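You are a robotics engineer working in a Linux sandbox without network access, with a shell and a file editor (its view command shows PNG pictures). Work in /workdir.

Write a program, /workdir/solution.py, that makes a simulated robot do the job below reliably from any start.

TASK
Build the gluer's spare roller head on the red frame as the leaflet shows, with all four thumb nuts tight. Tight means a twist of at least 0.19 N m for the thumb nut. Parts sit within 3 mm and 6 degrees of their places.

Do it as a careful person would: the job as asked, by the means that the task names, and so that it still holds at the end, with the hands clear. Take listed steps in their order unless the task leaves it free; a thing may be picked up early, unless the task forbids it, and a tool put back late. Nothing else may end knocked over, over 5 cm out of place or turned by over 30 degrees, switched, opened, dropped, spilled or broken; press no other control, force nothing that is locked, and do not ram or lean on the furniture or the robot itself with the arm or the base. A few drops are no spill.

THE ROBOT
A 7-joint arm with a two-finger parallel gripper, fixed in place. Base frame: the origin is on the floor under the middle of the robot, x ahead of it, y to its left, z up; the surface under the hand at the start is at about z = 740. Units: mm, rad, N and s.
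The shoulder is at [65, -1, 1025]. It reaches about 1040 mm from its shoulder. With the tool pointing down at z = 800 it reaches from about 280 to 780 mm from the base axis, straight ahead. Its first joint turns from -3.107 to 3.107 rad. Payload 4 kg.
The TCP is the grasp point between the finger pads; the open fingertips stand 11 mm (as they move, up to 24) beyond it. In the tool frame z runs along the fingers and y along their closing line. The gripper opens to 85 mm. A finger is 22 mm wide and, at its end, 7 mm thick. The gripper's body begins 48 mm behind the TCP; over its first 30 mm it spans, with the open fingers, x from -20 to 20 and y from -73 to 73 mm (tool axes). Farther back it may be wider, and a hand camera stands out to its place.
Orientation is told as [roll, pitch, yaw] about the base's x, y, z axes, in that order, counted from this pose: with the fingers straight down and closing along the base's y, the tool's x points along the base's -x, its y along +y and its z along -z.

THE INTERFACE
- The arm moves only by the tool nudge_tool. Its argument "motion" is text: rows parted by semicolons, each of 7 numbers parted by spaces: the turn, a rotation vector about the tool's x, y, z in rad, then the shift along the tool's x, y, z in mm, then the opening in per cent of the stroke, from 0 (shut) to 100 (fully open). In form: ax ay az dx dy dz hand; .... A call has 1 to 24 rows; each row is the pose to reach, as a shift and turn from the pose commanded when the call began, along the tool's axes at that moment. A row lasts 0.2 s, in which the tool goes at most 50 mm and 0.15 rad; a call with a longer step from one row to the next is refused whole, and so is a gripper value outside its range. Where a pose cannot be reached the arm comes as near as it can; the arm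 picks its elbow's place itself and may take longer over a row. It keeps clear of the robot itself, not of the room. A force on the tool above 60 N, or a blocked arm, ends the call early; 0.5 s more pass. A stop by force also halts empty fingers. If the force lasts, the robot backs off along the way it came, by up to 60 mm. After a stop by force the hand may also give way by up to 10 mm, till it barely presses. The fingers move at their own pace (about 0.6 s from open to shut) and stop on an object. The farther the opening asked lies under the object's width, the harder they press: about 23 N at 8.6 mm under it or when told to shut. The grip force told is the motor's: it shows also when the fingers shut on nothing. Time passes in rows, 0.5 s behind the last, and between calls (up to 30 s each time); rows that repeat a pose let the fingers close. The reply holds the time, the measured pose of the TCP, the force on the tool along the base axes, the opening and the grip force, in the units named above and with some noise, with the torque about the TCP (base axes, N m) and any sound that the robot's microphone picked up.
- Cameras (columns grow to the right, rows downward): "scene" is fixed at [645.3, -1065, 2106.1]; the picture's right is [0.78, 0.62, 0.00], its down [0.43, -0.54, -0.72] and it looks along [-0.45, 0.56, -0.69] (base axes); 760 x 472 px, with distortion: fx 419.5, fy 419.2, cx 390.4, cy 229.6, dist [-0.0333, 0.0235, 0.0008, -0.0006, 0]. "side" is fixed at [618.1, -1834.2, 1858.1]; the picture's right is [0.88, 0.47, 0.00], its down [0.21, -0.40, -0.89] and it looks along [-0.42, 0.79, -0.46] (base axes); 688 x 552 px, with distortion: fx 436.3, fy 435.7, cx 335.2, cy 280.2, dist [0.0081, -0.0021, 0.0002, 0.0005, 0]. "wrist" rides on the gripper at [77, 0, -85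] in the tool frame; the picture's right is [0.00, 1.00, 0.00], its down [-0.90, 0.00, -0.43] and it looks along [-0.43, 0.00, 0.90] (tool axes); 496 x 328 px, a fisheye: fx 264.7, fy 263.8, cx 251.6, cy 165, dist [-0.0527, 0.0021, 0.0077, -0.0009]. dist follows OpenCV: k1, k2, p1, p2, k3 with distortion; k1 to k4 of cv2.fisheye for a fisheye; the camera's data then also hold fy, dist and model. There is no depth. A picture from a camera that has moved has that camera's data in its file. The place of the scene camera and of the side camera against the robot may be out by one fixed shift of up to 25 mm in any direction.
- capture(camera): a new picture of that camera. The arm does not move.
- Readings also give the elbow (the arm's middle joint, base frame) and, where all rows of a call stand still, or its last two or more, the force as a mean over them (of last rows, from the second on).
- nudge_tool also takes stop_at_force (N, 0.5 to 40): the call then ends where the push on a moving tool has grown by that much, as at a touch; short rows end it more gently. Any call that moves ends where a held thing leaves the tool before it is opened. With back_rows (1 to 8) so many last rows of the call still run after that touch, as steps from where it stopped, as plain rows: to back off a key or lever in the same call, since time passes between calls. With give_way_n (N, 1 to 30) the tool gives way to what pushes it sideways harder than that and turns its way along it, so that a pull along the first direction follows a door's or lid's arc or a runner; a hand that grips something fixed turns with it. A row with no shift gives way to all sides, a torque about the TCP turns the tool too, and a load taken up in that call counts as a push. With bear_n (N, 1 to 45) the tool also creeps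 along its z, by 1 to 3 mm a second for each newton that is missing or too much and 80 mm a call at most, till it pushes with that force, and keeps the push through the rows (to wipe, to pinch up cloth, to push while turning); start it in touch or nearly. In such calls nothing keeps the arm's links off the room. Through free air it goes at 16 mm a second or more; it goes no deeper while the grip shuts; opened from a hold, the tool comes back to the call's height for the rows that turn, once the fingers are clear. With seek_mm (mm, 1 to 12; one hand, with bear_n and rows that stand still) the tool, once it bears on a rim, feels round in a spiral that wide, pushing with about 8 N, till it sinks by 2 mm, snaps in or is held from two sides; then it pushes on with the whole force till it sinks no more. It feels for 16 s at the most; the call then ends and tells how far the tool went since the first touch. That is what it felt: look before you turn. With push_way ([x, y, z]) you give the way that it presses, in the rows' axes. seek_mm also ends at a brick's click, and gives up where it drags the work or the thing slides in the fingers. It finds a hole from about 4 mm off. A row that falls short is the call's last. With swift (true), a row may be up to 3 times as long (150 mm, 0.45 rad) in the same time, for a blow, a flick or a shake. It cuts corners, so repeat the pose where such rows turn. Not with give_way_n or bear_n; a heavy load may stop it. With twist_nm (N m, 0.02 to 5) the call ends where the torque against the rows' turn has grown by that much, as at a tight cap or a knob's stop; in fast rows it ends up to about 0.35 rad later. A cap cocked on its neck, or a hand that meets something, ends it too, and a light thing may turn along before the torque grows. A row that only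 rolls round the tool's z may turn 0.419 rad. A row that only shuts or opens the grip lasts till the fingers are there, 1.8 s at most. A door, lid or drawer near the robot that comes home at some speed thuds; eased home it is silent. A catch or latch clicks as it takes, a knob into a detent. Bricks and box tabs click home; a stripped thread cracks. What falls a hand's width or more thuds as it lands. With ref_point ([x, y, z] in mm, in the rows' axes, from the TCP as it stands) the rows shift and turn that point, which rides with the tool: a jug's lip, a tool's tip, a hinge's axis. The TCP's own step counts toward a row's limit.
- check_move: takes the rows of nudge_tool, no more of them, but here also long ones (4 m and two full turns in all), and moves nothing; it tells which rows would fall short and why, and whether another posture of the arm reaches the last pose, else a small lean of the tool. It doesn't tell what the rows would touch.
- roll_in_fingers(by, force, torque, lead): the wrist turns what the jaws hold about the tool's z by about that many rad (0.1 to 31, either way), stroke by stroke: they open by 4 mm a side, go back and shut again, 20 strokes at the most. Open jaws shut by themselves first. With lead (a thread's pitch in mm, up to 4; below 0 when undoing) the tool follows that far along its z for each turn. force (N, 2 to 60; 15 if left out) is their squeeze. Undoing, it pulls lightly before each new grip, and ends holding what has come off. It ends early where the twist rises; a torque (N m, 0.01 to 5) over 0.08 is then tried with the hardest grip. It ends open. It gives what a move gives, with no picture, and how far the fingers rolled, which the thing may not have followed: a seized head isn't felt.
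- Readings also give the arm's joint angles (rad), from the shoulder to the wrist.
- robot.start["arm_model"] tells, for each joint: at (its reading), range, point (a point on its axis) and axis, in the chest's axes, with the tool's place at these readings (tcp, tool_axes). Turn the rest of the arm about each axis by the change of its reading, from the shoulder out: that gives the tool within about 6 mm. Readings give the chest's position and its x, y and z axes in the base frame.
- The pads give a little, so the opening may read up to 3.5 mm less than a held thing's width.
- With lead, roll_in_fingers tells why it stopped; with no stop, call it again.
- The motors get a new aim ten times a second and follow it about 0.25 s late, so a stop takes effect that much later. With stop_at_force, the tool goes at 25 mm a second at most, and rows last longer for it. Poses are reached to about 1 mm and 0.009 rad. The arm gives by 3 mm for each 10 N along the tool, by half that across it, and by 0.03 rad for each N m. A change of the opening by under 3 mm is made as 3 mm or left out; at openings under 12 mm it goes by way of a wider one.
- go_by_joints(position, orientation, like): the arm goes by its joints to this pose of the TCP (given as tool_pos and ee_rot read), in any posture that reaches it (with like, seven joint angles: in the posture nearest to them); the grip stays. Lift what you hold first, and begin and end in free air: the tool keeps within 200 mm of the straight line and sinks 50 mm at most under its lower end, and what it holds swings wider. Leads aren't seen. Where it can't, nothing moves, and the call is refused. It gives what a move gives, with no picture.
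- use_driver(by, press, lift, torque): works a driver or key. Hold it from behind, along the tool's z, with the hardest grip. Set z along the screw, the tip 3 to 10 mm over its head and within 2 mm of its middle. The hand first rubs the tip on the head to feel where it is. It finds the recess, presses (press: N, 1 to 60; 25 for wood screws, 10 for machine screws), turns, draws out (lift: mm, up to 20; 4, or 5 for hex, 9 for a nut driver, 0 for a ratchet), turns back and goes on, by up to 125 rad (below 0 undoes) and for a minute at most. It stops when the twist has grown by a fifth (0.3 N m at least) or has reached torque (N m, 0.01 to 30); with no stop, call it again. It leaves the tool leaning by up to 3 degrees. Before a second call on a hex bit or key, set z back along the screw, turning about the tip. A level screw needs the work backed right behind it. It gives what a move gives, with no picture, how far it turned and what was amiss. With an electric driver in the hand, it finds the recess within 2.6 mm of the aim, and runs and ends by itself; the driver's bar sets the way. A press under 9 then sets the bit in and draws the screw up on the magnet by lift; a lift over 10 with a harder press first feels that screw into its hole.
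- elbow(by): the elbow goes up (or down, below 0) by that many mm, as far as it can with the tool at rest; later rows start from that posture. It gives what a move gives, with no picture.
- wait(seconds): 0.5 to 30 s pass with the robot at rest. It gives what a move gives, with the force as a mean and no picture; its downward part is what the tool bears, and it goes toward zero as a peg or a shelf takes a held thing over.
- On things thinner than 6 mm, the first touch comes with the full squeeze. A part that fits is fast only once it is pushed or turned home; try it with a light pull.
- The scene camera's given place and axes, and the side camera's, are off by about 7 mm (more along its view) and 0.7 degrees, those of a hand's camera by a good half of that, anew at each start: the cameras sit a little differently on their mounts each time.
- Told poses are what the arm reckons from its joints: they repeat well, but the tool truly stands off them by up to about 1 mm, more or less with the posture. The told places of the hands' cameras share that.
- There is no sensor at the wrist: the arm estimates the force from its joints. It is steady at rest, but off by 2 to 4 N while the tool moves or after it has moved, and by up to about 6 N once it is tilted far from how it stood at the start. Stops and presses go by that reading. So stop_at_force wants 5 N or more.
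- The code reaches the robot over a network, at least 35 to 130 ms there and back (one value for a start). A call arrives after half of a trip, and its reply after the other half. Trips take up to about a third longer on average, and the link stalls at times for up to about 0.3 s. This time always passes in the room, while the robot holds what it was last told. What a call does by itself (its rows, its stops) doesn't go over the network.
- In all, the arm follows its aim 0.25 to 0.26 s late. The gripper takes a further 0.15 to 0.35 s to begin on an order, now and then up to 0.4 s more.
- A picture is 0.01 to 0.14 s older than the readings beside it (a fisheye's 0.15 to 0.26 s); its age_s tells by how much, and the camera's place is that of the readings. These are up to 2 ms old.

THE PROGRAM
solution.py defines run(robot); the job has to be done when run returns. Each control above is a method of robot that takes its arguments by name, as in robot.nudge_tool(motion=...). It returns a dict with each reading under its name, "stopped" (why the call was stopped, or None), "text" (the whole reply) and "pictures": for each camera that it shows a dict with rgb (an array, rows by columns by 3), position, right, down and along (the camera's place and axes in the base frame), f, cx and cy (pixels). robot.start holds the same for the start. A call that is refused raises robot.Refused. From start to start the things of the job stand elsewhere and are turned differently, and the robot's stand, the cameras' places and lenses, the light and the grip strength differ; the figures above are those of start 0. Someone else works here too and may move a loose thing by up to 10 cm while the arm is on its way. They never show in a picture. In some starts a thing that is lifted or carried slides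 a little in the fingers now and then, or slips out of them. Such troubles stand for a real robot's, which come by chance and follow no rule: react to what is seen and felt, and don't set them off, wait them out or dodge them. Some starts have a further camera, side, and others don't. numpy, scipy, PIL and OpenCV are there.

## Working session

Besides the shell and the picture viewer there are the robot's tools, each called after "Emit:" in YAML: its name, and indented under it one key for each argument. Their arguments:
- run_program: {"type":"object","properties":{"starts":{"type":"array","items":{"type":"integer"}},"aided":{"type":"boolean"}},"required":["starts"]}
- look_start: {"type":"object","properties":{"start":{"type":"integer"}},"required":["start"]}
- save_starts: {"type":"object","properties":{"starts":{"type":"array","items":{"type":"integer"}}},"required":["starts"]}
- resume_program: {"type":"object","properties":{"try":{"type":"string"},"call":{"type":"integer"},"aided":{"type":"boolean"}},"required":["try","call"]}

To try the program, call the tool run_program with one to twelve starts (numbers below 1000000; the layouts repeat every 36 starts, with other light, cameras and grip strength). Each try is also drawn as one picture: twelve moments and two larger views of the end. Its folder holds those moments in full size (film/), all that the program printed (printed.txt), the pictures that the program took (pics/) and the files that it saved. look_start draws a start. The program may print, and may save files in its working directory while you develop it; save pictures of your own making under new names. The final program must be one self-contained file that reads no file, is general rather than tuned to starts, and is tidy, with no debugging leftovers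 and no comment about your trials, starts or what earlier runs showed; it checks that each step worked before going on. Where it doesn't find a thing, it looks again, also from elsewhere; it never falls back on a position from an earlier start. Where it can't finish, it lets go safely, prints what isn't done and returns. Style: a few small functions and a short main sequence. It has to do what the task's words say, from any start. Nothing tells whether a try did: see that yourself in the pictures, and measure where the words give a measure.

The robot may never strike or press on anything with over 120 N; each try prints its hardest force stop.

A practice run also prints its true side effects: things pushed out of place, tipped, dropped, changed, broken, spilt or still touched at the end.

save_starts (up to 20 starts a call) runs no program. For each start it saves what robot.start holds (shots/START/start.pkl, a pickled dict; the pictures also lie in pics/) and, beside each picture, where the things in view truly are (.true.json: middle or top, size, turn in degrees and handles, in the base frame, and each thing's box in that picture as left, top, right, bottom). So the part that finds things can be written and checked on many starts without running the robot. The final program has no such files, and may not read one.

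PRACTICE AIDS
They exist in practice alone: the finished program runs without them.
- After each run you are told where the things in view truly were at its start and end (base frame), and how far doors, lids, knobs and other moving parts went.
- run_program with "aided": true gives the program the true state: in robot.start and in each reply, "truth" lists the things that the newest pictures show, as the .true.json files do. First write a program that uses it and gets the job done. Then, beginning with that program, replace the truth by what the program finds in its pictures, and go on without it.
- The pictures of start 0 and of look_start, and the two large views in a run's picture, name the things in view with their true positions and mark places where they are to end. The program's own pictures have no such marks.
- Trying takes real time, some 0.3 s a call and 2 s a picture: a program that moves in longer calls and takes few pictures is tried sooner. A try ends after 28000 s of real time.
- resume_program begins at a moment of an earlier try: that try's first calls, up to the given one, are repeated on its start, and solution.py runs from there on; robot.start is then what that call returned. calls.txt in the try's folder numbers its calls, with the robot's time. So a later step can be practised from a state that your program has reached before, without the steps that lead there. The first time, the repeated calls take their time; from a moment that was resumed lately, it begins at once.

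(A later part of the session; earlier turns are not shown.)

```bash
cd /workdir && wc -l src/*.py dev/harness.py && cat src/1_model.py
```

```text
  300 src/1_model.py
  305 src/2_vision.py
  191 src/3_bench.py
  169 src/4_arm.py
  111 src/5_look.py
  173 src/6_plan.py
  399 src/7_work.py
   64 dev/harness.py
 1712 total
"""Builds the gluer's spare roller head on the red frame, in the order of the leaflet.

Models of the parts are fitted to the hand camera's pictures. Lengths are in mm, angles in rad,
and a pose is a 4 x 4 matrix in the base frame.
"""
from dataclasses import dataclass
from functools import lru_cache
from itertools import product

import cv2
import numpy as np
from numpy.linalg import inv, norm
from scipy.spatial.transform import Rotation

X, Y, Z = np.eye(3)
TABLE, BOARD = 740.0, 749.0
STUD_TOP = 166.0  # above the frame's foot
THREAD = 6.5      # how far above its seat a nut's thread takes
SHOULDER = np.array([60.0, 0.0, 1025.0])


class Trouble(Exception):
    """A step did not work out."""


# ---------------------------------------------------------------- geometry

def pose(place=(0, 0, 0), turn=(0, 0, 0)):
    result = np.eye(4)
    result[:3, :3] = cv2.Rodrigues(np.array(turn, float))[0]
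    result[:3, 3] = place
    return result


def put_at(T, place):
    return pose(place - T[:3, 3]) @ T


def apply(T, points):
    return np.asarray(points, float) @ T[:3, :3].T + T[:3, 3]


def turn_of(T):
    return Rotation.from_matrix(T[:3, :3]).as_rotvec()


def levelled(T, middle):
    """The pose, turned about a point of its own so that its steepest axis stands plumb."""
    axis, pivot = T[:3, abs(T[2, :3]).argmax()], pose(apply(T, middle))
    return pivot @ pose(turn=np.cross(axis * np.sign(axis[2]), Z)) @ inv(pivot) @ T


def angle(a, b):
    return np.arctan2(norm(np.cross(a, b)), np.dot(a, b))


def wrap(a):
    return (a + np.pi) % (2 * np.pi) - np.pi


def around(count):
    return np.arange(count) * 2 * np.pi / count


def spaced(low, high, step):
    """The middles of equal pieces, about a step long, from low to high."""
    count = max(1, round((high - low) / step))
    return low + (np.arange(count) + 0.5) * (high - low) / count


def lattice(*axes):
    return np.stack(np.meshgrid(*axes, indexing='ij'), -1).reshape(-1, len(axes)).astype(float)


def mirrored(box, *axes):
    boxes = [tuple(box)]
    for axis in axes:
        boxes += [tuple(-v if i // 2 == axis else v for i, v in enumerate(b)) for b in boxes]
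    return boxes


def on_rod(rod, height, heading, scale=1.0):
    axis, u, v, radius = rod[:4]
    rows = np.broadcast_arrays(height, u + scale * radius * np.cos(heading), v + scale * radius * np.sin(heading))
    return np.array([rows[(i - axis) % 3].ravel() for i in range(3)]).T


class Shape:
    """Boxes (x0, x1, y0, y1, z0, z1), and rods and holes (axis, u, v, radius, from, to)."""

    def __init__(self, boxes=(), rods=(), holes=(), step=1.5, grain=1.4):
        corners = np.array(boxes, float).reshape(-1, 3, 2)
        self.low, self.high, self.rods, self.step = corners.min(2), corners.max(2), rods, step
        edges = [*self.box_edges(), *self.rims([*rods, *holes])]
        self.edges, self.tangents = (np.vstack(part) for part in zip(*edges))
        self.skin = np.vstack(list(self.faces(grain)))
        self.pieces = [lattice(*box) for box in corners]
        self.pieces += [on_rod(rod, np.array(rod[4:])[:, None], around(16)) for rod in rods]
        self.middle = (self.skin.min(0) + self.skin.max(0)) / 2
        self.size = np.ptp(self.skin, axis=0)

    def box_edges(self):
        for (low, high), axis in product(zip(self.low, self.high), range(3)):
            points = lattice(*[spaced(low[i], high[i], self.step) if i == axis else (low[i], high[i])
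                               for i in range(3)])
            along, u, v = np.roll(np.eye(3), -axis, 0)
            filled = sum(self.contains(points + 0.1 * (i * u + j * v)) for i, j in product((1, -1), repeat=2))
            points = points[filled % 2 == 1]
            yield points, np.tile(along, (len(points), 1))

    def rims(self, rods):
        for rod in rods:
            heading = around(max(12, round(2 * np.pi * rod[3] / self.step)))
            for height in rod[4:]:
                yield on_rod(rod, height, heading), on_rod((rod[0], 0, 0, 1), 0, heading + np.pi / 2)

    def faces(self, grain):
        def span(low, high):
            return np.linspace(low, high, int((high - low) / grain) + 2)
        for (low, high), axis in product(zip(self.low, self.high), range(3)):
            yield lattice(*[(low[i], high[i]) if i == axis else span(low[i], high[i]) for i in range(3)])
        for rod in self.rods:
            heading = around(int(2 * np.pi * rod[3] / grain) + 4)
            yield on_rod(rod, span(*rod[4:])[:, None], heading)
            for height in rod[4:]:
                yield on_rod(rod, height, heading, span(0, rod[3])[:, None] / rod[3])

    def contains(self, points, margin=0.0):
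        inside = ((points[:, None] > self.low - margin) & (points[:, None] < self.high + margin)).all(2).any(1)
        for axis, u, v, radius, low, high in self.rods:
            h, a, b = np.roll(points, -axis, 1).T
            inside |= (np.hypot(a - u, b - v) < radius + margin) & (h > low - margin) & (h < high + margin)
        return inside

    def hides(self, eye, points, shrink=0.15):
        """For each point: does the shape lie between it and the eye?"""
        starts = np.float32(points.T)
        rays = np.float32(eye)[:, None] - starts + np.float32(1e-4)
        a, b = ((np.float32(side.T)[:, :, None] - starts[:, None]) / rays[:, None]
                for side in (self.low + shrink, self.high - shrink))
        hidden = (np.minimum(a, b).max(0, initial=0) < np.maximum(a, b).min(0, initial=1)).any(0)
        for axis, u, v, radius, low, high in self.rods:
            order = [axis, (axis + 1) % 3, (axis + 2) % 3]
            (h, p, q), (dh, dp, dq) = starts[order] - [[0], [u], [v]], rays[order]
            square = dp * dp + dq * dq
            nearest = -(p * dp + q * dq) / square
            half = np.sqrt(np.maximum(nearest ** 2 - (p * p + q * q - (radius - shrink) ** 2) / square, 0))
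            a, b = (low + shrink - h) / dh, (high - shrink - h) / dh
            hidden |= (np.maximum(np.maximum(nearest - half, 0), np.minimum(a, b))
                       < np.minimum(np.minimum(nearest + half, 1), np.maximum(a, b)))
        return hidden

    def outline(self, eye, most):
        """Points and tangents of the edges that an eye sees, and the length that each stands for."""
        points, tangents = [self.edges], [self.tangents]
        for rod in self.rods:
            u, v = eye[(rod[0] + 1) % 3] - rod[1], eye[(rod[0] + 2) % 3] - rod[2]
            grazing = np.arctan2(v, u) + np.array([[1], [-1]]) * np.arccos(min(1, rod[3] / np.hypot(u, v)))
            points.append(on_rod(rod, spaced(*rod[4:], self.step), grazing))
            tangents.append(0 * points[-1] + (X, Y, Z)[rod[0]])
        points, tangents = np.vstack(points), np.vstack(tangents)
        share = min(1, most / len(points))
        chosen = np.flatnonzero(np.arange(len(points)) * 0.618034 % 1 < share)
        chosen = chosen[~self.hides(eye, points[chosen])]
        return points[chosen], tangents[chosen], self.step / share


# ---------------------------------------------------------------- the gripper and the parts

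def fingertip(width):
    """How far the fingertips stand beyond the TCP."""
    return np.sqrt(57.5 ** 2 - (width / 2 - 5.5) ** 2) - 33


@lru_cache
def gripper(width):
    tip, half = fingertip(width), width / 2
    finger = [(-11, 11, half, half + 7.2, tip - 38, tip), (-13.5, 13.5, half + 5, half + 15, tip - 38, tip - 5.5),
              (-20, 20, max(half - 5, 9), half + 25, -66, tip - 38), (-14, 14, half + 9, 63 + width / 7, -100, tip - 48)]
    body = [(-12.5, 12.5, -45, 45, -100, -48), (66, 95, -13, 13, -125, -84), (30, 95, -20, 20, -125, -103),
            (0, 82, -48, 48, -168, -145)]
    return Shape([box for link in finger for box in mirrored(link, 1)] + body,
                 [(2, 0, 0, 39, -146, -98), (2, 0, 0, 47, -230, -146)], step=50, grain=3)


@lru_cache
def fingers(width):
    """What of the gripper can stand in the camera's way."""
    tip, half = fingertip(width), width / 2
    return Shape(mirrored((-12, 12, half - 0.5, half + 8.5, tip - 38, tip + 1), 1)
                 + mirrored((-10, 10, half, half + 16, tip - 38, tip - 5), 1)
                 + mirrored((-21, 21, half - 1, half + 38, -100, tip - 37), 1)
                 + [(-21, 21, -45, 45, -100, -47)], step=50, grain=5)


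def bearing_block(height, notch):
    return Shape([(-10.4, 10.4, -14.5, 14.5, 0, notch)] + mirrored((6.6, 10.4, 14.5, 20.5, 0, height), 0, 1)
                 + mirrored((-10.4, 10.4, 6.4, 14.5, notch, height - 2), 1)
                 + mirrored((-10.4, 10.4, 7.9, 14.5, height - 2, height), 1))


def roller(radius):
    ends = [(6, 55, 100), (6, -100, -55), (8.5, 71, 74), (8.5, -74, -71)]
    return Shape(rods=[(0, 0, 0, *rod) for rod in [(radius, -55, 55), *ends]], step=2)


def uprights(radius, low, high, xs, ys):
    return [(2, x, y, radius, low, high) for x, y in product(xs, ys)]


# Hue (degrees), saturation and brightness ranges, in pictures balanced on the boards' wood.
COLOURS = dict(
    red=(-12, 12, 0.42, 1, 0.15, 9), mat=(68, 150, 0.11, 0.33, 0.15, 9), wood=(28, 41, 0.33, 0.61, 0.4, 9),
    brass=(32, 70, 0.63, 1, 0.2, 9), glare=(0, 90, 0, 1, 4, 9), green=(100, 140, 0.36, 1, 0.15, 9),
    teal=(145, 185, 0.3, 1, 0.15, 9), blue=(185, 235, 0.25, 1, 0.3, 9), black=(-60, 65, 0, 0.3, 0, 0.46),
    grey=(-60, 68, 0, 0.3, 0.36, 9), pale=(-60, 300, 0, 0.09, 0.2, 9), olive=(36, 50, 0.25, 0.63, 0.2, 0.72))


@dataclass(eq=False)
class Pinch:
    """A way to hold a part."""
    axis: int            # the part's axis along which the fingers close
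    width: float
    middle: tuple        # the point between the pads
    depths: tuple        # how far the fingertips may reach past it, the best first
    cost: float = 0.0
    sense: int = 1       # -1: the fingers spread inside the part


@dataclass(eq=False)
class Kind:
    name: str
    shape: Shape
    colours: tuple
    seats: tuple = ()          # where such parts belong, in the frame's axes
    entry: float = 0.0         # the height in the frame at which its guides take it
    pinches: tuple = ()
    slide: float = 0.0         # how far it may be left to slide down its guides
    round_about: int = None    # the axis about which any turn leaves it the same
    same_turned: tuple = (2,)  # the axes about which half a turn leaves it the same

    @property
    def large(self):
        return self.shape.size.max() > 60


def towers(z, ys=(0,)):
    return tuple((x, y, z) for x, y in product((85.2, -85.2), ys))


def block_pinches(height, depths):
    return Pinch(0, 20.8, (0, 0, height), depths), Pinch(1, 41, (0, 0, height), (7, 3, -2), 0.5)


FRAME = Kind('frame', Shape(
    [(-115, 115, -80, 80, 0, 12.5)]
    + mirrored((79.3, 91, 15.1, 35, 12.5, 139.5), 0, 1) + mirrored((79.3, 91, 17.6, 35, 139.5, 142.5), 0, 1)
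    + mirrored((79.3, 91, -15.1, 15.1, 12.5, 40), 0)
    + mirrored((-50, 50, 41.6, 72, 65, 71), 1) + mirrored((39.5, 49.5, 52, 70, 12.5, 65), 0, 1)
    + mirrored((67, 70, -14.5, 14.5, 12.5, 20.4), 0) + mirrored((37, 53, 30.1, 33.1, 12.5, 20.4), 0, 1),
    uprights(3, 142.5, 166, (85.2, -85.2), (26, -26))
    + uprights(2.5, 71, 80.4, (32, -32), (-63.2,)) + uprights(2.5, 71, 80.4, (20, -20), (63.2,)),
    step=2), ('red',), same_turned=())
TROUGH = Kind('glue trough', Shape(
    [(-65.6, 65.6, -28.6, 28.6, 0.8, 2.3)] + mirrored((-65.6, 65.6, 26.6, 28.6, 2.3, 27), 1)
    + mirrored((63.6, 65.6, -26.6, 26.6, 2.3, 27), 0),
    step=2), ('grey', 'pale'), ((0, 0, 13.7),), 21,
    (Pinch(1, 24, (0, 0, 15), (3,), sense=-1), Pinch(1, 58, (0, 0, 22), (8, 4)),
     *(Pinch(1, 2, (0, y, 20), (10, 5), 0.3) for y in (28, -28)),
     *(Pinch(0, 2, (x, 0, 15), (8, 3), 0.6) for x in (65, -65))))
SHORT = Kind('short bearing block', bearing_block(22, 7), ('brass', 'glare'), towers(40), 142.5,
             block_pinches(14, (5, 2, -1)), slide=28)
RIBBED = Kind('ribbed glue roller', roller(23.4), ('olive',), ((0, 0, 53),), 71,
              (Pinch(1, 46.8, (0, 0, 0), (7,)),), slide=20, round_about=0)
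COMB = Kind('stripper comb', Shape(
    [(-55, 55, -5, 25, 0, 3), (-55, 55, 21, 25, 3, 15)]
    + [(x - 3.75, x + 3.75, -25, -5, 0, 3) for x in range(-45, 46, 15)],
    holes=uprights(3.4, 0, 3, (20, -20), (12,)), step=2), ('teal',), ((0, 51.2, 71),), 80.4,
    tuple(Pinch(1, 4, (x, 23, 10), (5, 2, -1), abs(x) / 60) for x in (0, 36, -36)), slide=3, same_turned=())
PLATE = Kind('feed plate', Shape(
    [(-55, 55, -25, 25, 0, 2.8)] + mirrored((51.3, 55, -21.7, 21.7, 2.8, 14.2), 0),
    holes=uprights(3.5, 0, 2.8, (32, -32), (-12,)), step=2), ('brass', 'glare'), ((0, -51.2, 71),), 80.4,
    (*(Pinch(0, 4, (x, y, 10), (5, 2, -1), abs(y) / 30) for x in (53, -53) for y in (0, -7)),
     *(Pinch(1, 44, (x, 0, 9), (4, 1), 0.8) for x in (51, -51))), slide=3, same_turned=())
TALL = Kind('tall bearing block', bearing_block(48, 32), ('grey', 'pale'), towers(62), 142.5,
            block_pinches(30, (7, 2, -4)))
CHROME = Kind('chrome roller', roller(18), ('grey', 'pale'), ((0, 0, 100),), 119,
              (Pinch(1, 36, (0, 0, 0), (8,)),), slide=2, round_about=0)
KEEPER = Kind('keeper block', Shape(
    [(-10.4, 10.4, -14.5, 14.5, 0, 14)] + mirrored((6.6, 10.4, 14.5, 20.5, 0, 14), 0, 1),
    [(2, 0, 0, 3.4, 14, 20)]), ('black', 'pale'), towers(110), 142.5, block_pinches(8, (5, 2, -1)))
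BUFFER = Kind('green buffer', Shape(rods=[(2, 0, 0, 10, 0, 18)], holes=[(2, 0, 0, 3.8, 0, 18)]), ('green',),
              towers(124), 130, (Pinch(0, 20, (0, 0, 9), (5, 2, -2)),), round_about=2, same_turned=(0,))
BAR = Kind('bridge bar', Shape([(-9, 9, -37, 37, 0, 10)], holes=uprights(3.7, 0, 10, (0,), (26, -26))), ('blue',),
           towers(142.5), 166, (Pinch(0, 18, (0, 0, 5), (4, 1)), Pinch(1, 74, (0, 0, 5), (3, 0), 1)),
           same_turned=(0, 1, 2))
NUT = Kind('thumb nut', Shape(rods=[(2, 0, 0, 12.1, 5, 15), (2, 0, 0, 6, 0, 5)], holes=[(2, 0, 0, 2.6, 0, 15)]),
           ('brass', 'glare'), towers(152.5, (26, -26)), 166, (Pinch(0, 24.2, (0, 0, 10), (5, 2, -1)),),
           round_about=2, same_turned=())
LEAFLET = (TROUGH, SHORT, RIBBED, COMB, PLATE, TALL, CHROME, KEEPER, BUFFER, BAR, NUT)
```

```bash
cd /workdir && cat src/2_vision.py
```

```text
# ---------------------------------------------------------------- pictures

CAMERA = pose((77, 0, -85), (0, -0.446, 0)) @ pose(turn=Z * np.pi / 2)
FREE = np.array([30, 30, 30, 1, 1, 1])  # how loosely a fit is tied to the pose it starts from
LEVEL = np.array([30, 30, 30, 1e-4, 1e-4, 1])
STANDING = np.array([30, 30, 0.15, 1e-4, 1e-4, 1])


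def to_hsv(rgb):
    hsv = cv2.cvtColor(rgb.astype(np.float32) / 255, cv2.COLOR_RGB2HSV)
    hsv[..., 0] = (hsv[..., 0] + 60) % 360 - 60
    return hsv


def within(hsv, ranges):
    return ((hsv >= ranges[::2]) & (hsv <= ranges[1::2])).all(-1)


def white_balance(picture):
    """The gains that give the boards their usual colour."""
    wood = picture['rgb'][within(to_hsv(picture['rgb']), (27, 42, 0.3, 0.6, 0.42, 1))]
    return np.array([190, 150, 100]) / np.median(wood, 0) if len(wood) > 2000 else np.ones(3)


def balanced_hsv(image, gains):
    """Hue, saturation and brightness, with a clipped red restored and glare set apart."""
    rgb = image * gains
    rgb[..., 0] = np.maximum(rgb[..., 0], (image[..., 0] > 248) * 1.27 * rgb[..., 1])
    hsv = to_hsv(rgb)
    hsv[image[..., 1] > 243] = (60, 0, 5)
    return hsv


def edge_maps(image):
    """How much of an edge lies at or next to each pixel, for eight directions."""
    image = cv2.GaussianBlur(image, (0, 0), 0.7)
    du, dv = (cv2.Sobel(image, cv2.CV_32F, *order) / 8 for order in ((1, 0), (0, 1)))
    uu, uv, vv = (du * du).sum(2), (du * dv).sum(2), (dv * dv).sum(2)
    maps = (((uu - vv) * np.cos(a) + 2 * uv * np.sin(a)) / (uu + vv + 50) for a in around(8))
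    return np.uint8([255 * cv2.GaussianBlur(m.clip(0).astype(np.float32) ** 2, (0, 0), 1) for m in maps])


class View:
    """A picture of the hand camera, whose error of mounting is `mount`."""

    def __init__(self, picture, width, gains, mount):
        self.lens, self.fingers = picture, fingers(round(width))
        told = pose(picture['position'])
        told[:3, :3] = Rotation.from_matrix(np.array([picture[k] for k in ('right', 'down', 'along')]).T).as_matrix()
        self.tool = told @ inv(CAMERA)
        self.remount(mount)
        self.image = cv2.GaussianBlur(picture['rgb'].astype(np.float32), (0, 0), 0.5)
        hsv = balanced_hsv(cv2.GaussianBlur(self.image, (0, 0), 0.6), gains)
        self.colours = np.uint16(sum(within(hsv, ranges) << bit for bit, ranges in enumerate(COLOURS.values())))
        self.edges = edge_maps(self.image)
        rows, columns = self.image.shape[:2]
        self.field = cv2.circle(np.zeros((rows, columns), np.uint8), (columns // 2, rows // 2), 262, 1, -1)
        self.field[:4] = self.field[-4:] = self.field[:, :4] = self.field[:, -4:] = 0

    def remount(self, mount):
        self.camera = self.tool @ CAMERA @ mount
        self.eye = self.camera[:3, 3]

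    def mask(self, colours):
        return np.float32(self.colours & sum(1 << list(COLOURS).index(colour) for colour in colours) > 0)

    def project(self, points):
        local, lens = (points - self.eye) @ self.camera[:3, :3], self.lens
        off = np.hypot(local[..., 0], local[..., 1]) + 1e-9
        theta = np.minimum(np.arctan2(off, local[..., 2]), 1.4)
        (k1, k2, k3, k4), t = lens['dist'][:4], theta * theta
        scale = theta * (1 + t * (k1 + t * (k2 + t * (k3 + t * k4)))) / off
        return local[..., :2] * scale[..., None] * (lens['f'], lens['fy']) + (lens['cx'], lens['cy'])

    def in_the_way(self, place, radius, others=()):
        """Those of the fingers and the other things that may hide something near a place."""
        sight, found = place - self.eye, []
        for shape, T in [(self.fingers, self.tool), *others]:
            offset = apply(T, shape.middle) - self.eye
            along = np.clip(offset @ sight / (sight @ sight), 0, 1)
            if norm(offset - along * sight) < norm(shape.size) / 2 + along * radius:
                found.append((shape, inv(T)))
        return found

    def sees(self, points, others=()):
        seen = lookup(self.field, self.project(points)) > 0
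        if seen.any():
            for shape, back in self.in_the_way(points.mean(0), norm(np.ptp(points, axis=0)), others):
                seen[seen] = ~shape.hides(apply(back, self.eye), apply(back, points[seen]), 0)
        return seen

    def outline(self, shape, T, most=3000):
        """The edge points that face the camera: place, pixel, normal, pixels per mm of shift, length in pixels."""
        points, tangents, step = shape.outline((self.eye - T[:3, 3]) @ T[:3, :3], most)
        points = apply(T, points)
        uv = self.project(points[:, None] + 0.1 * np.eye(4, 3))
        slope = (uv[:, :3] - uv[:, 3:]) * 10
        along = np.einsum('ni,nij->nj', tangents @ T[:3, :3].T, slope)
        length = np.hypot(*along.T) + 1e-9
        return points, uv[:, 3], along[:, ::-1] * [-1, 1] / length[:, None], slope, length * step

    def visible(self, shape, T, others):
        outline = self.outline(shape, T)
        seen = self.sees(outline[0], others)
        return [column[seen] for column in outline]

    def nearest_edges(self, uv, normal, reach):
        """How far along each normal the nearest edge lies, and how clear it is (0 to 1)."""
        steps = np.arange(-round(2 * reach) - 2, round(2 * reach) + 3) / 2
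        line = uv[:, None] + steps[:, None] * normal[:, None]
        left, middle, right = (sample(self.image, line + k * (normal[:, None, ::-1] * [1, -1])) for k in (-1, 0, 1))
        profile = (left + middle + right) / 3
        rise = norm(profile[:, 2:] - profile[:, :-2], axis=2)
        a, b, c, steps = rise[:, :-2], rise[:, 1:-1], rise[:, 2:], steps[2:-2]
        peaks = ((b >= a) & (b > c)) * b / (b + 12) * np.exp(-1.4 * (steps / reach) ** 2)
        rows, best = np.arange(len(uv)), peaks.argmax(1)
        a, b, c = a[rows, best], b[rows, best], c[rows, best]
        offset = steps[best] + 0.25 * ((a - c) / np.minimum(a - 2 * b + c, -1e-6)).clip(-1, 1)
        slant = norm(left - right, axis=2)[rows, best + 2] / 2
        contrast = (profile[rows, best + 2].max(1) / 12).clip(4, 12)
        return offset, (peaks[rows, best] > 0) * ((b - 2 - 1.5 * slant) / contrast).clip(0, 1)

    def covered(self, things):
        """The pixels that things (shape, pose) take up."""
        mask = np.zeros(self.image.shape[:2], np.uint8)
        for shape, T in things:
            for piece in shape.pieces:
                corners = (self.project(apply(T, piece)) * 8).astype(np.int32)
                cv2.fillConvexPoly(mask, cv2.convexHull(corners), 1, shift=3)
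        return mask

    def clear_of(self, things):
        """The pixels that show neither the fingers nor the things."""
        return np.float32(self.field > cv2.dilate(self.covered([(self.fingers, self.tool), *things]), disc(2)))


def disc(radius):
    return cv2.getStructuringElement(cv2.MORPH_ELLIPSE, (2 * radius + 1,) * 2)


def lookup(image, uv):
    u, v = (uv + 0.5).astype(int).T
    return image[v.clip(0, image.shape[0] - 1), u.clip(0, image.shape[1] - 1)]


def sample(image, uv):
    uv = uv.astype(np.float32)
    return cv2.remap(image, uv[..., 0], uv[..., 1], cv2.INTER_LINEAR, borderMode=cv2.BORDER_REPLICATE)


def edge_terms(view, shape, T, others, reach):
    """Edge points, their pixels per mm across the edge, their misses in pixels and their weights."""
    points, uv, normal, slope, length = view.visible(shape, T, others)
    if not len(points):
        return points, points, length, length
    miss, clear = view.nearest_edges(uv, normal, reach)
    return points, np.einsum('nij,nj->ni', slope, normal), miss, clear * np.minimum(length / 2, 1)


def solve(rows, miss, weight, reach, offset, spread):
    """The robust least-squares step, for unknowns that stand `offset` from where they are expected."""
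    step, tie = np.zeros(len(spread)), 1 / np.asarray(spread, float) ** 2
    for _ in range(5):
        w = weight / (1 + ((miss - rows @ step) / (0.3 * reach)) ** 2) ** 1.5
        step = np.linalg.solve(rows.T @ (rows * w[:, None]) + np.diag(tie), rows.T @ (w * miss) - tie * offset)
    return step


def motion_rows(points, across, T):
    return np.c_[across, np.cross(points - T[:3, 3], across)].reshape(-1, 2, 3) @ T[:3, :3]


def fit(shape, T, views, spread=FREE, others=(), reaches=(4, 3, 2.5, 2, 1.5, 1.5), axes=np.eye(4), prior=None):
    """Moves a shape until its edges lie on those in the views; `spread` counts along `axes`."""
    start = put_at(axes, apply(T if prior is None else prior, shape.middle))
    held = inv(start) @ (T if prior is None else prior)
    anchor = T @ inv(held)
    for reach in reaches:
        terms = [edge_terms(view, shape, anchor @ held, others, reach) for view in views]
        points, across, miss, weight = (np.concatenate(part) for part in zip(*terms))
        moved = inv(start) @ anchor
        step = solve(motion_rows(points, across, anchor).reshape(-1, 6), miss, weight, reach,
                     np.r_[moved[:3, 3], turn_of(moved)], spread)
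        anchor = anchor @ pose(step[:3], step[3:])
    return anchor @ held


def calibrate(frame, views):
    """Fits the frame's pose and the camera's error of mounting together."""
    mount = np.eye(4)
    for reach in (10, 8, 6, 5, 4, 3, 2.5, 2, 1.5, 1.5):
        rows, misses, weights = [], [], []
        for view in views:
            view.remount(mount)
            points, across, miss, weight = edge_terms(view, FRAME.shape, frame, (), reach)
            rows.append(np.c_[motion_rows(points, across, frame), -motion_rows(points, across, view.camera)])
            misses.append(miss)
            weights.append(weight)
        rows = np.vstack(rows)
        step = solve(np.c_[rows[:, :, :3].reshape(-1, 6), rows[:, :, 3:].reshape(-1, 6)], np.concatenate(misses),
                     np.concatenate(weights), reach, 0, [9, 9, 1e-3, 1e-5, 1e-5, 0.1, 5, 5, 5, 0.02, 0.02, 0.02])
        frame, mount = frame @ pose(step[:3], step[3:6]), mount @ pose(step[6:9], step[9:])
    for view in views:
        view.remount(mount)
    return frame, mount


@dataclass(eq=False)
class Sighting:
    """A pose for a part, and how well the pictures bear it out."""
    pose: np.ndarray
    edges: float    # the share of its visible edges that were found
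    fill: float     # the share of its area that has its colour
    length: float   # the visible edges, in pixels
    spill: float    # the area around it that has its colour, as a share of its own
    bare: float     # the share of its area that looks like the bench

    @property
    def worth(self):
        """For choosing between poses of one part."""
        return self.length * (self.edges - 0.25 - 0.5 * self.spill - 0.5 * self.bare)

    @property
    def merit(self):
        """For telling whether the part is there at all."""
        return (self.edges + 0.3 * min(self.fill, 0.5) - 0.5 * self.spill - 0.05) * self.length / (self.length + 30)


def judge(kind, T, views, others=()):
    found, length, area, filled, spilt, bare = 0, 1e-9, 1e-9, 0, 0, 0
    for view in views:
        _, uv, normal, _, lengths = view.visible(kind.shape, T, others)
        if len(uv):
            miss, clear = view.nearest_edges(uv, normal, 1.5)
            found, length = found + lengths @ (clear * np.exp(-(miss / 0.9) ** 2)), length + lengths.sum()
            body, clear, colour = view.covered([(kind.shape, T)]), view.clear_of(others), view.mask(kind.colours)
            area, filled = area + (body * clear).sum(), filled + (body * clear * colour).sum()
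            spilt += ((cv2.dilate(body, disc(5)) - body) * clear * colour).sum()
            bare += (body * clear * (1 - colour) * view.mask(('mat', 'wood'))).sum()
    return Sighting(T, found / length, filled / area, length, spilt / area, bare / area)


def best_of(kind, poses, views, others=()):
    return max((judge(kind, T, views, others) for T in poses), key=lambda sighting: sighting.worth)


def level_if_likely(kind, sighting, views, others):
    """Most things lie level, so a level pose wins unless it fits clearly worse."""
    level = judge(kind, fit(kind.shape, levelled(sighting.pose, kind.shape.middle), views, LEVEL, others), views, others)
    return level if level.edges > sighting.edges - 0.06 else sighting


def search(kind, views, poses, shifts, others=(), keep=6):
    """The most promising of the poses, each moved by the best of the shifts."""
    shape, moves = kind.shape, np.float32(np.c_[shifts, np.ones(len(shifts))])
    inner = shape.skin[np.arange(60) * 7919 % len(shape.skin)] * 0.85 + shape.middle * 0.15
    scores, counts = np.zeros((len(poses), len(shifts))), np.full(len(poses), 30.0)
    for view in views:
        clear, centre = view.clear_of(()), apply(poses[0], shape.middle)
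        clear *= 1 - view.covered([(s, T) for s, T in others if norm(apply(T, s.middle) - view.eye) < norm(centre - view.eye)])
        maps = np.concatenate([view.edges, 128 * view.mask(kind.colours)[None]]) * (clear / 255)
        for i, T in enumerate(poses):
            _, uv, normal, slope, _ = view.outline(shape, T, 200)
            fill = view.project(apply(T, inner[:len(uv) // 2]))
            layers = np.r_[np.round(np.arctan2(normal[:, 1], normal[:, 0]) * 8 / np.pi) % 8, np.full(len(fill), 8)]
            terms = np.float32(np.concatenate([np.r_[slope, slope[:len(fill)]], np.r_[uv, fill][:, None] + 0.5], 1))
            u, v = (np.int32(moves @ terms[..., k].T) for k in (0, 1))
            scores[i] += maps.take(u + v * clear.shape[1] + np.int32(layers * clear.size), mode='clip').sum(1)
            counts[i] += 0.3 * len(uv) + 0.7 * lookup(clear, uv).sum()
    order = np.argsort(-scores.max(1) / counts)[:keep]
    return [pose(shifts[scores[i].argmax()]) @ poses[i] for i in order]


@lru_cache
def ways_to_lie(kind, tipped):
    """Poses on the plane z = 0, about the z axis: upright and a little tilted, or tipped over."""
    shape, ways = kind.shape, {}
    tilts = (0.3, np.pi / 2, np.pi) if tipped else (0, 0.14)
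    if not kind.large:
        tilts = (0.85, np.pi / 2, 2.3, 2.8, np.pi) if tipped else (0, 0.35)
    spread, lopsided = np.cov(shape.edges.T), shape.edges.mean(0) + shape.skin.mean(0) - 2 * shape.middle
    for tilt, side, yaw in product(tilts, around(4), around(60 if kind.large else 20)):
        T = pose(turn=Z * yaw) @ pose(turn=Y * tilt) @ pose(turn=Z * side) @ pose(-shape.middle)
        look = np.r_[(T[:3, :3] @ spread @ T[:3, :3].T).ravel(), T[:3, :3] @ lopsided * 10]
        ways.setdefault(tuple(np.round(look + 0.123)), pose(-Z * apply(T, shape.edges)[:, 2].min()) @ T)
    return list(ways.values())


def candidates(kind, place, views, others, tipped, keep=6):
    """Fitted poses for a part of this kind that lies about this place on the bench."""
    span = np.arange(-6, 7) * 3 if kind.large else np.arange(-4, 5) * 2.5
    poses = [pose((*place[:2], TABLE if place[2] < TABLE + 45 else place[2] - apply(T, kind.shape.middle)[2] - 5)) @ T
             for T in ways_to_lie(kind, tipped)]
    shifts = lattice(span, span, (0, 9, 18) if kind.large else (0, 4.5, 9))
    return [fit(kind.shape, T, views, others=others) for T in search(kind, views, poses, shifts, others, keep)]


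def neighbours(kind, T, views, others):
    """Fitted poses that are easily taken for this one."""
    middle = pose(kind.shape.middle)
    moves = [pose(axis * by) for axis, by in product((X, Y, Z), (-10, -5, 5, 10))]
    moves += [middle @ pose(turn=axis * by) @ inv(middle) for axis, by in product((X, Y, Z), (-1.57, -0.4, 0.4, 1.57, 3.14))]
    return [fit(kind.shape, T @ move, views, others=others, reaches=(6, 4, 3, 2.5, 2, 1.5, 1.5)) for move in moves]
```

```bash
cd /workdir && cat src/3_bench.py
```

```text
# ---------------------------------------------------------------- the bench

CELL, EXTENT = 3, 1440  # the grid of the overhead maps


@dataclass(eq=False)
class Part:
    kind: Kind
    pose: np.ndarray
    seat: tuple = None  # set once it is built in

    @property
    def middle(self):
        return apply(self.pose, self.kind.shape.middle)


def standing(T):
    """The nearest pose that stands on the bench."""
    return pose((*T[:2, 3], TABLE), Z * turn_of(T)[2])


def blobs(mask, least):
    """The outlines of the patches in a map that are larger than `least` square mm."""
    outlines = cv2.findContours(mask.astype(np.uint8), cv2.RETR_EXTERNAL, cv2.CHAIN_APPROX_SIMPLE)[0]
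    return [outline for outline in outlines if cv2.contourArea(outline) * CELL ** 2 > least]


def opened(mask, radius):
    return cv2.morphologyEx(mask.astype(np.uint8), cv2.MORPH_OPEN, disc(round(radius / CELL)))


def filled(like, outlines):
    mask = np.zeros(like.shape, np.uint8)
    for outline in outlines:
        cv2.fillConvexPoly(mask, np.int32(np.round(outline)), 1)
    return mask


class Bench:
    """What is known of the bench: the frame, the parts and the height of what they lie on."""

    def __init__(self, centre):
        self.corner = np.round(centre[:2]) - EXTENT // 2
        steps = np.arange(EXTENT // CELL) * CELL + CELL // 2
        self.cells = np.dstack([*np.meshgrid(self.corner[0] + steps, self.corner[1] + steps), np.zeros((len(steps),) * 2)])
        self.frame, self.parts = None, []
        self.mistaken, self.failed = [], []  # parts that proved not to be there, tool poses that gave no grip
        self.area = np.ones(self.cells.shape[:2], np.uint8)  # where parts can lie
        self.ground = self.area * TABLE
        self.bare, self.boards = self.area < 0, []

    def things(self, but=None, near=None):
        """Shapes and poses of the frame and the parts (near a place)."""
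        return [(FRAME.shape, self.frame)] * (self.frame is not None) + [
            (part.kind.shape, part.pose) for part in self.parts
            if part is not but and (near is None or norm(part.middle - near) < 60 + part.kind.shape.size.max() / 2)]

    def loose(self):
        return [(part.kind.shape, part.pose) for part in self.parts if part.seat is None]

    def shift_frame(self, frame):
        """Takes a new pose for the frame, and with it for the parts that are built in."""
        for part in self.parts:
            if part.seat is not None:
                part.pose = frame @ inv(self.frame) @ part.pose
        self.frame = frame

    def follow_frame(self, views):
        """Finds the frame anew, if need be some way from its last pose; tells whether the views show it."""
        last, others, span = standing(self.frame), self.things()[1:], np.arange(-12, 13) * 2
        best = best_of(FRAME, [fit(FRAME.shape, last, views, STANDING, others)], views, others)
        for far in (0, 100):
            if best.edges < 0.45:
                places, turns = lattice(*[np.arange(-far, far + 1, 50)] * 2, (0,)), np.arange(-10, 11) * 0.03
                poses = [pose(place) @ last @ pose(turn=Z * turn) for place, turn in product(places, turns)]
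                fits = [fit(FRAME.shape, T, views, STANDING, others, (8, 6, 4, 3, 2, 1.5, 1.5))
                        for T in search(FRAME, views, poses, lattice(span, span, (0,)), others)]
                best = best_of(FRAME, [best.pose, *fits], views, others)
        if DEBUG: DEBUG('frame', self, best, views)
        if best.edges > 0.35:
            self.shift_frame(best.pose)
        return best.edges > 0.35

    def overhead(self, views, colours, height, things):
        """For each cell at this height, the share of the views that show these colours there."""
        hits, seen = 0, 0.02
        for view in views:
            uv = view.project(self.cells + Z * height)
            weight = sample(view.clear_of(things), uv) * (200 / norm(self.cells + Z * height - view.eye, axis=2)) ** 2
            behind = view.eye + (self.cells + Z * height - view.eye) * (view.eye[2] - TABLE) / (view.eye[2] - height)
            weight *= sample(self.area, (behind[..., :2] - self.corner) / CELL)
            hits, seen = hits + weight * sample(view.mask(colours), uv), seen + weight
        return np.float32(hits / seen)

    def chart(self, views):
        """Maps the mat, the boards and tall things like the leaflet."""
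        self.area[:] = 1
        mat = self.overhead(views, ('mat',), TABLE, self.things())
        wood = self.overhead(views, ('wood',), BOARD, self.things())
        top = filled(mat, [cv2.convexHull(np.vstack(blobs(opened(mat > 0.5, 6), 5000)))])
        outlines = [cv2.boxPoints(cv2.minAreaRect(b)) for b in blobs(opened(wood > 0.5, 9) * top, 30000)]
        boards = filled(mat, outlines)
        self.boards = [np.c_[(outline + 0.5) * CELL + self.corner, np.full(4, BOARD)] for outline in outlines]
        strange = (cv2.blur(mat + wood, (5, 5)) < 0.3) * top * (1 - boards) * (1 - self.footprint(self.things(), 30))
        tall = filled(mat, [cv2.convexHull(b) for b in blobs(opened(strange, 45), 0)])
        tall |= cv2.dilate(tall, disc(24 // CELL)) * strange
        self.area = cv2.erode(top * (1 - tall), disc(2)) * (norm(self.cells[..., :2] - SHOULDER[:2], axis=2) < 990)
        self.ground = np.where(boards, BOARD, TABLE) + np.minimum(270, 2.5 * CELL * cv2.distanceTransform(tall, cv2.DIST_L2, 3))
        self.bare = np.where(boards, wood, mat) * self.area > 0.6

    def footprint(self, things, margin):
        outlines = [cv2.convexHull(np.float32((apply(T, shape.edges)[:, :2] - self.corner) / CELL)) for shape, T in things]
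        return cv2.dilate(filled(self.area, outlines), disc(margin // CELL))

    def hints(self, kind, views, level):
        """The places with the most of a kind's colour that no known part explains; higher levels are on the frame."""
        size, on_frame = np.sort(kind.shape.size), level > BOARD
        share = self.overhead(views, kind.colours, level + 0.6 * kind.shape.size[2], self.things()[on_frame:])
        blur = 0.28 * np.sqrt(size[1] * size[2]) / CELL
        share = cv2.GaussianBlur(share, (0, 0), blur) - cv2.GaussianBlur(share, (0, 0), 2 * blur)
        region = self.footprint(self.things()[:1], 15) if on_frame else self.area
        peaks = (share == cv2.dilate(share, disc(4))) & (share > 0.04) & (region > 0)
        return self.cells[peaks][np.argsort(-share[peaks])[:self.missing(kind) + 6]] + Z * (level + 10)

    def missing(self, kind):
        return len(kind.seats) - sum(part.kind is kind for part in self.parts)

    def nearest(self, views, place):
        """The four nearest views in which the frame and the fingers leave a place in sight."""
        views = [view for view in views if view.sees(place[None], self.things()[:1])[0]]
        return sorted(views, key=lambda view: norm(view.eye - place))[:4]

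    def forget(self, views):
        """Drops the loose parts whose places the views show to be empty."""
        for part in [part for part in self.parts if part.seat is None]:
            near, others = self.nearest(views, part.middle), self.things(part, part.middle)
            if len(near) > 1:
                seen = judge(part.kind, fit(part.kind.shape, part.pose, near, others=others), near, others)
                if seen.length > 100 and seen.edges < 0.25:
                    self.parts.remove(part)

    def discover(self, views, level=BOARD):
        """Adds the missing parts that the views show: first the plain cases, then tipped and doubtful ones."""
        kinds = sorted(LEAFLET, key=lambda kind: -kind.shape.size.max())
        for tipped, kind in product((False, True), kinds):
            sightings = []
            for place in self.hints(kind, views, level) if views and self.missing(kind) else ():
                near, others = self.nearest(views, place), self.things(near=place)
                if len(near) > 1:
                    sightings += [self.likeliest(kind, candidates(kind, place, near, others, way), near, others)
                                  for way in {False, tipped}]
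            sightings.sort(key=lambda sighting: -sighting.merit)
            if DEBUG: DEBUG('discover', kind, tipped, sightings)
            for sighting in sightings:
                part = Part(kind, sighting.pose)
                doubt = sum(old.kind is kind and norm(old.middle - part.middle) < 15 for old in self.mistaken)
                if self.missing(kind) and sighting.merit > (0.38 if tipped else 0.55) + 0.1 * doubt and self.has_room_for(part):
                    self.parts.append(part)

    def likeliest(self, kind, poses, views, others):
        """The pose that the views bear out best, unless it lies sunk into the bench or floats over it."""
        floor = cv2.erode(np.float32(self.ground).clip(0, BOARD), disc(3))

        def worth(sighting):
            edges = apply(sighting.pose, kind.shape.edges)
            sunk = (lookup(floor, (edges[:, :2] - self.corner) / CELL) - edges[:, 2]).max()
            afloat = 0 if (abs(apply(inv(self.frame), edges.mean(0))[:2]) < (125, 90)).all() else -sunk - 20
            doubt = np.clip(max(sunk - 2, afloat), 0, 10) + (sighting.pose[2, 2] < -0.5)
            return sighting.worth - 0.025 * doubt * sighting.length
        return max((judge(kind, T, views, others) for T in poses), key=worth)

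    def pinpoint(self, part, views):
        """Finds a part's pose anew from near views, and tells its merit."""
        kind, others = part.kind, self.things(part, part.middle)
        for _ in range(3):
            before = part.pose
            poses = [fit(kind.shape, before, views, others=others), *neighbours(kind, before, views, others)]
            poses += [T for way in (False, True) for T in candidates(kind, part.middle, views, others, way, 10)]
            best = self.likeliest(kind, poses, views, others)
            part.pose = best.pose
            if best.edges < judge(kind, poses[0], views, others).edges + 0.02:
                break
        part.pose = level_if_likely(kind, best, views, others).pose
        return best.merit

    def has_room_for(self, part):
        skin = apply(part.pose, part.kind.shape.skin[::11])
        return all(shape.contains(apply(inv(T), skin), 1).mean() < 0.12 for shape, T in self.things(part, part.middle))
DEBUG = None
```

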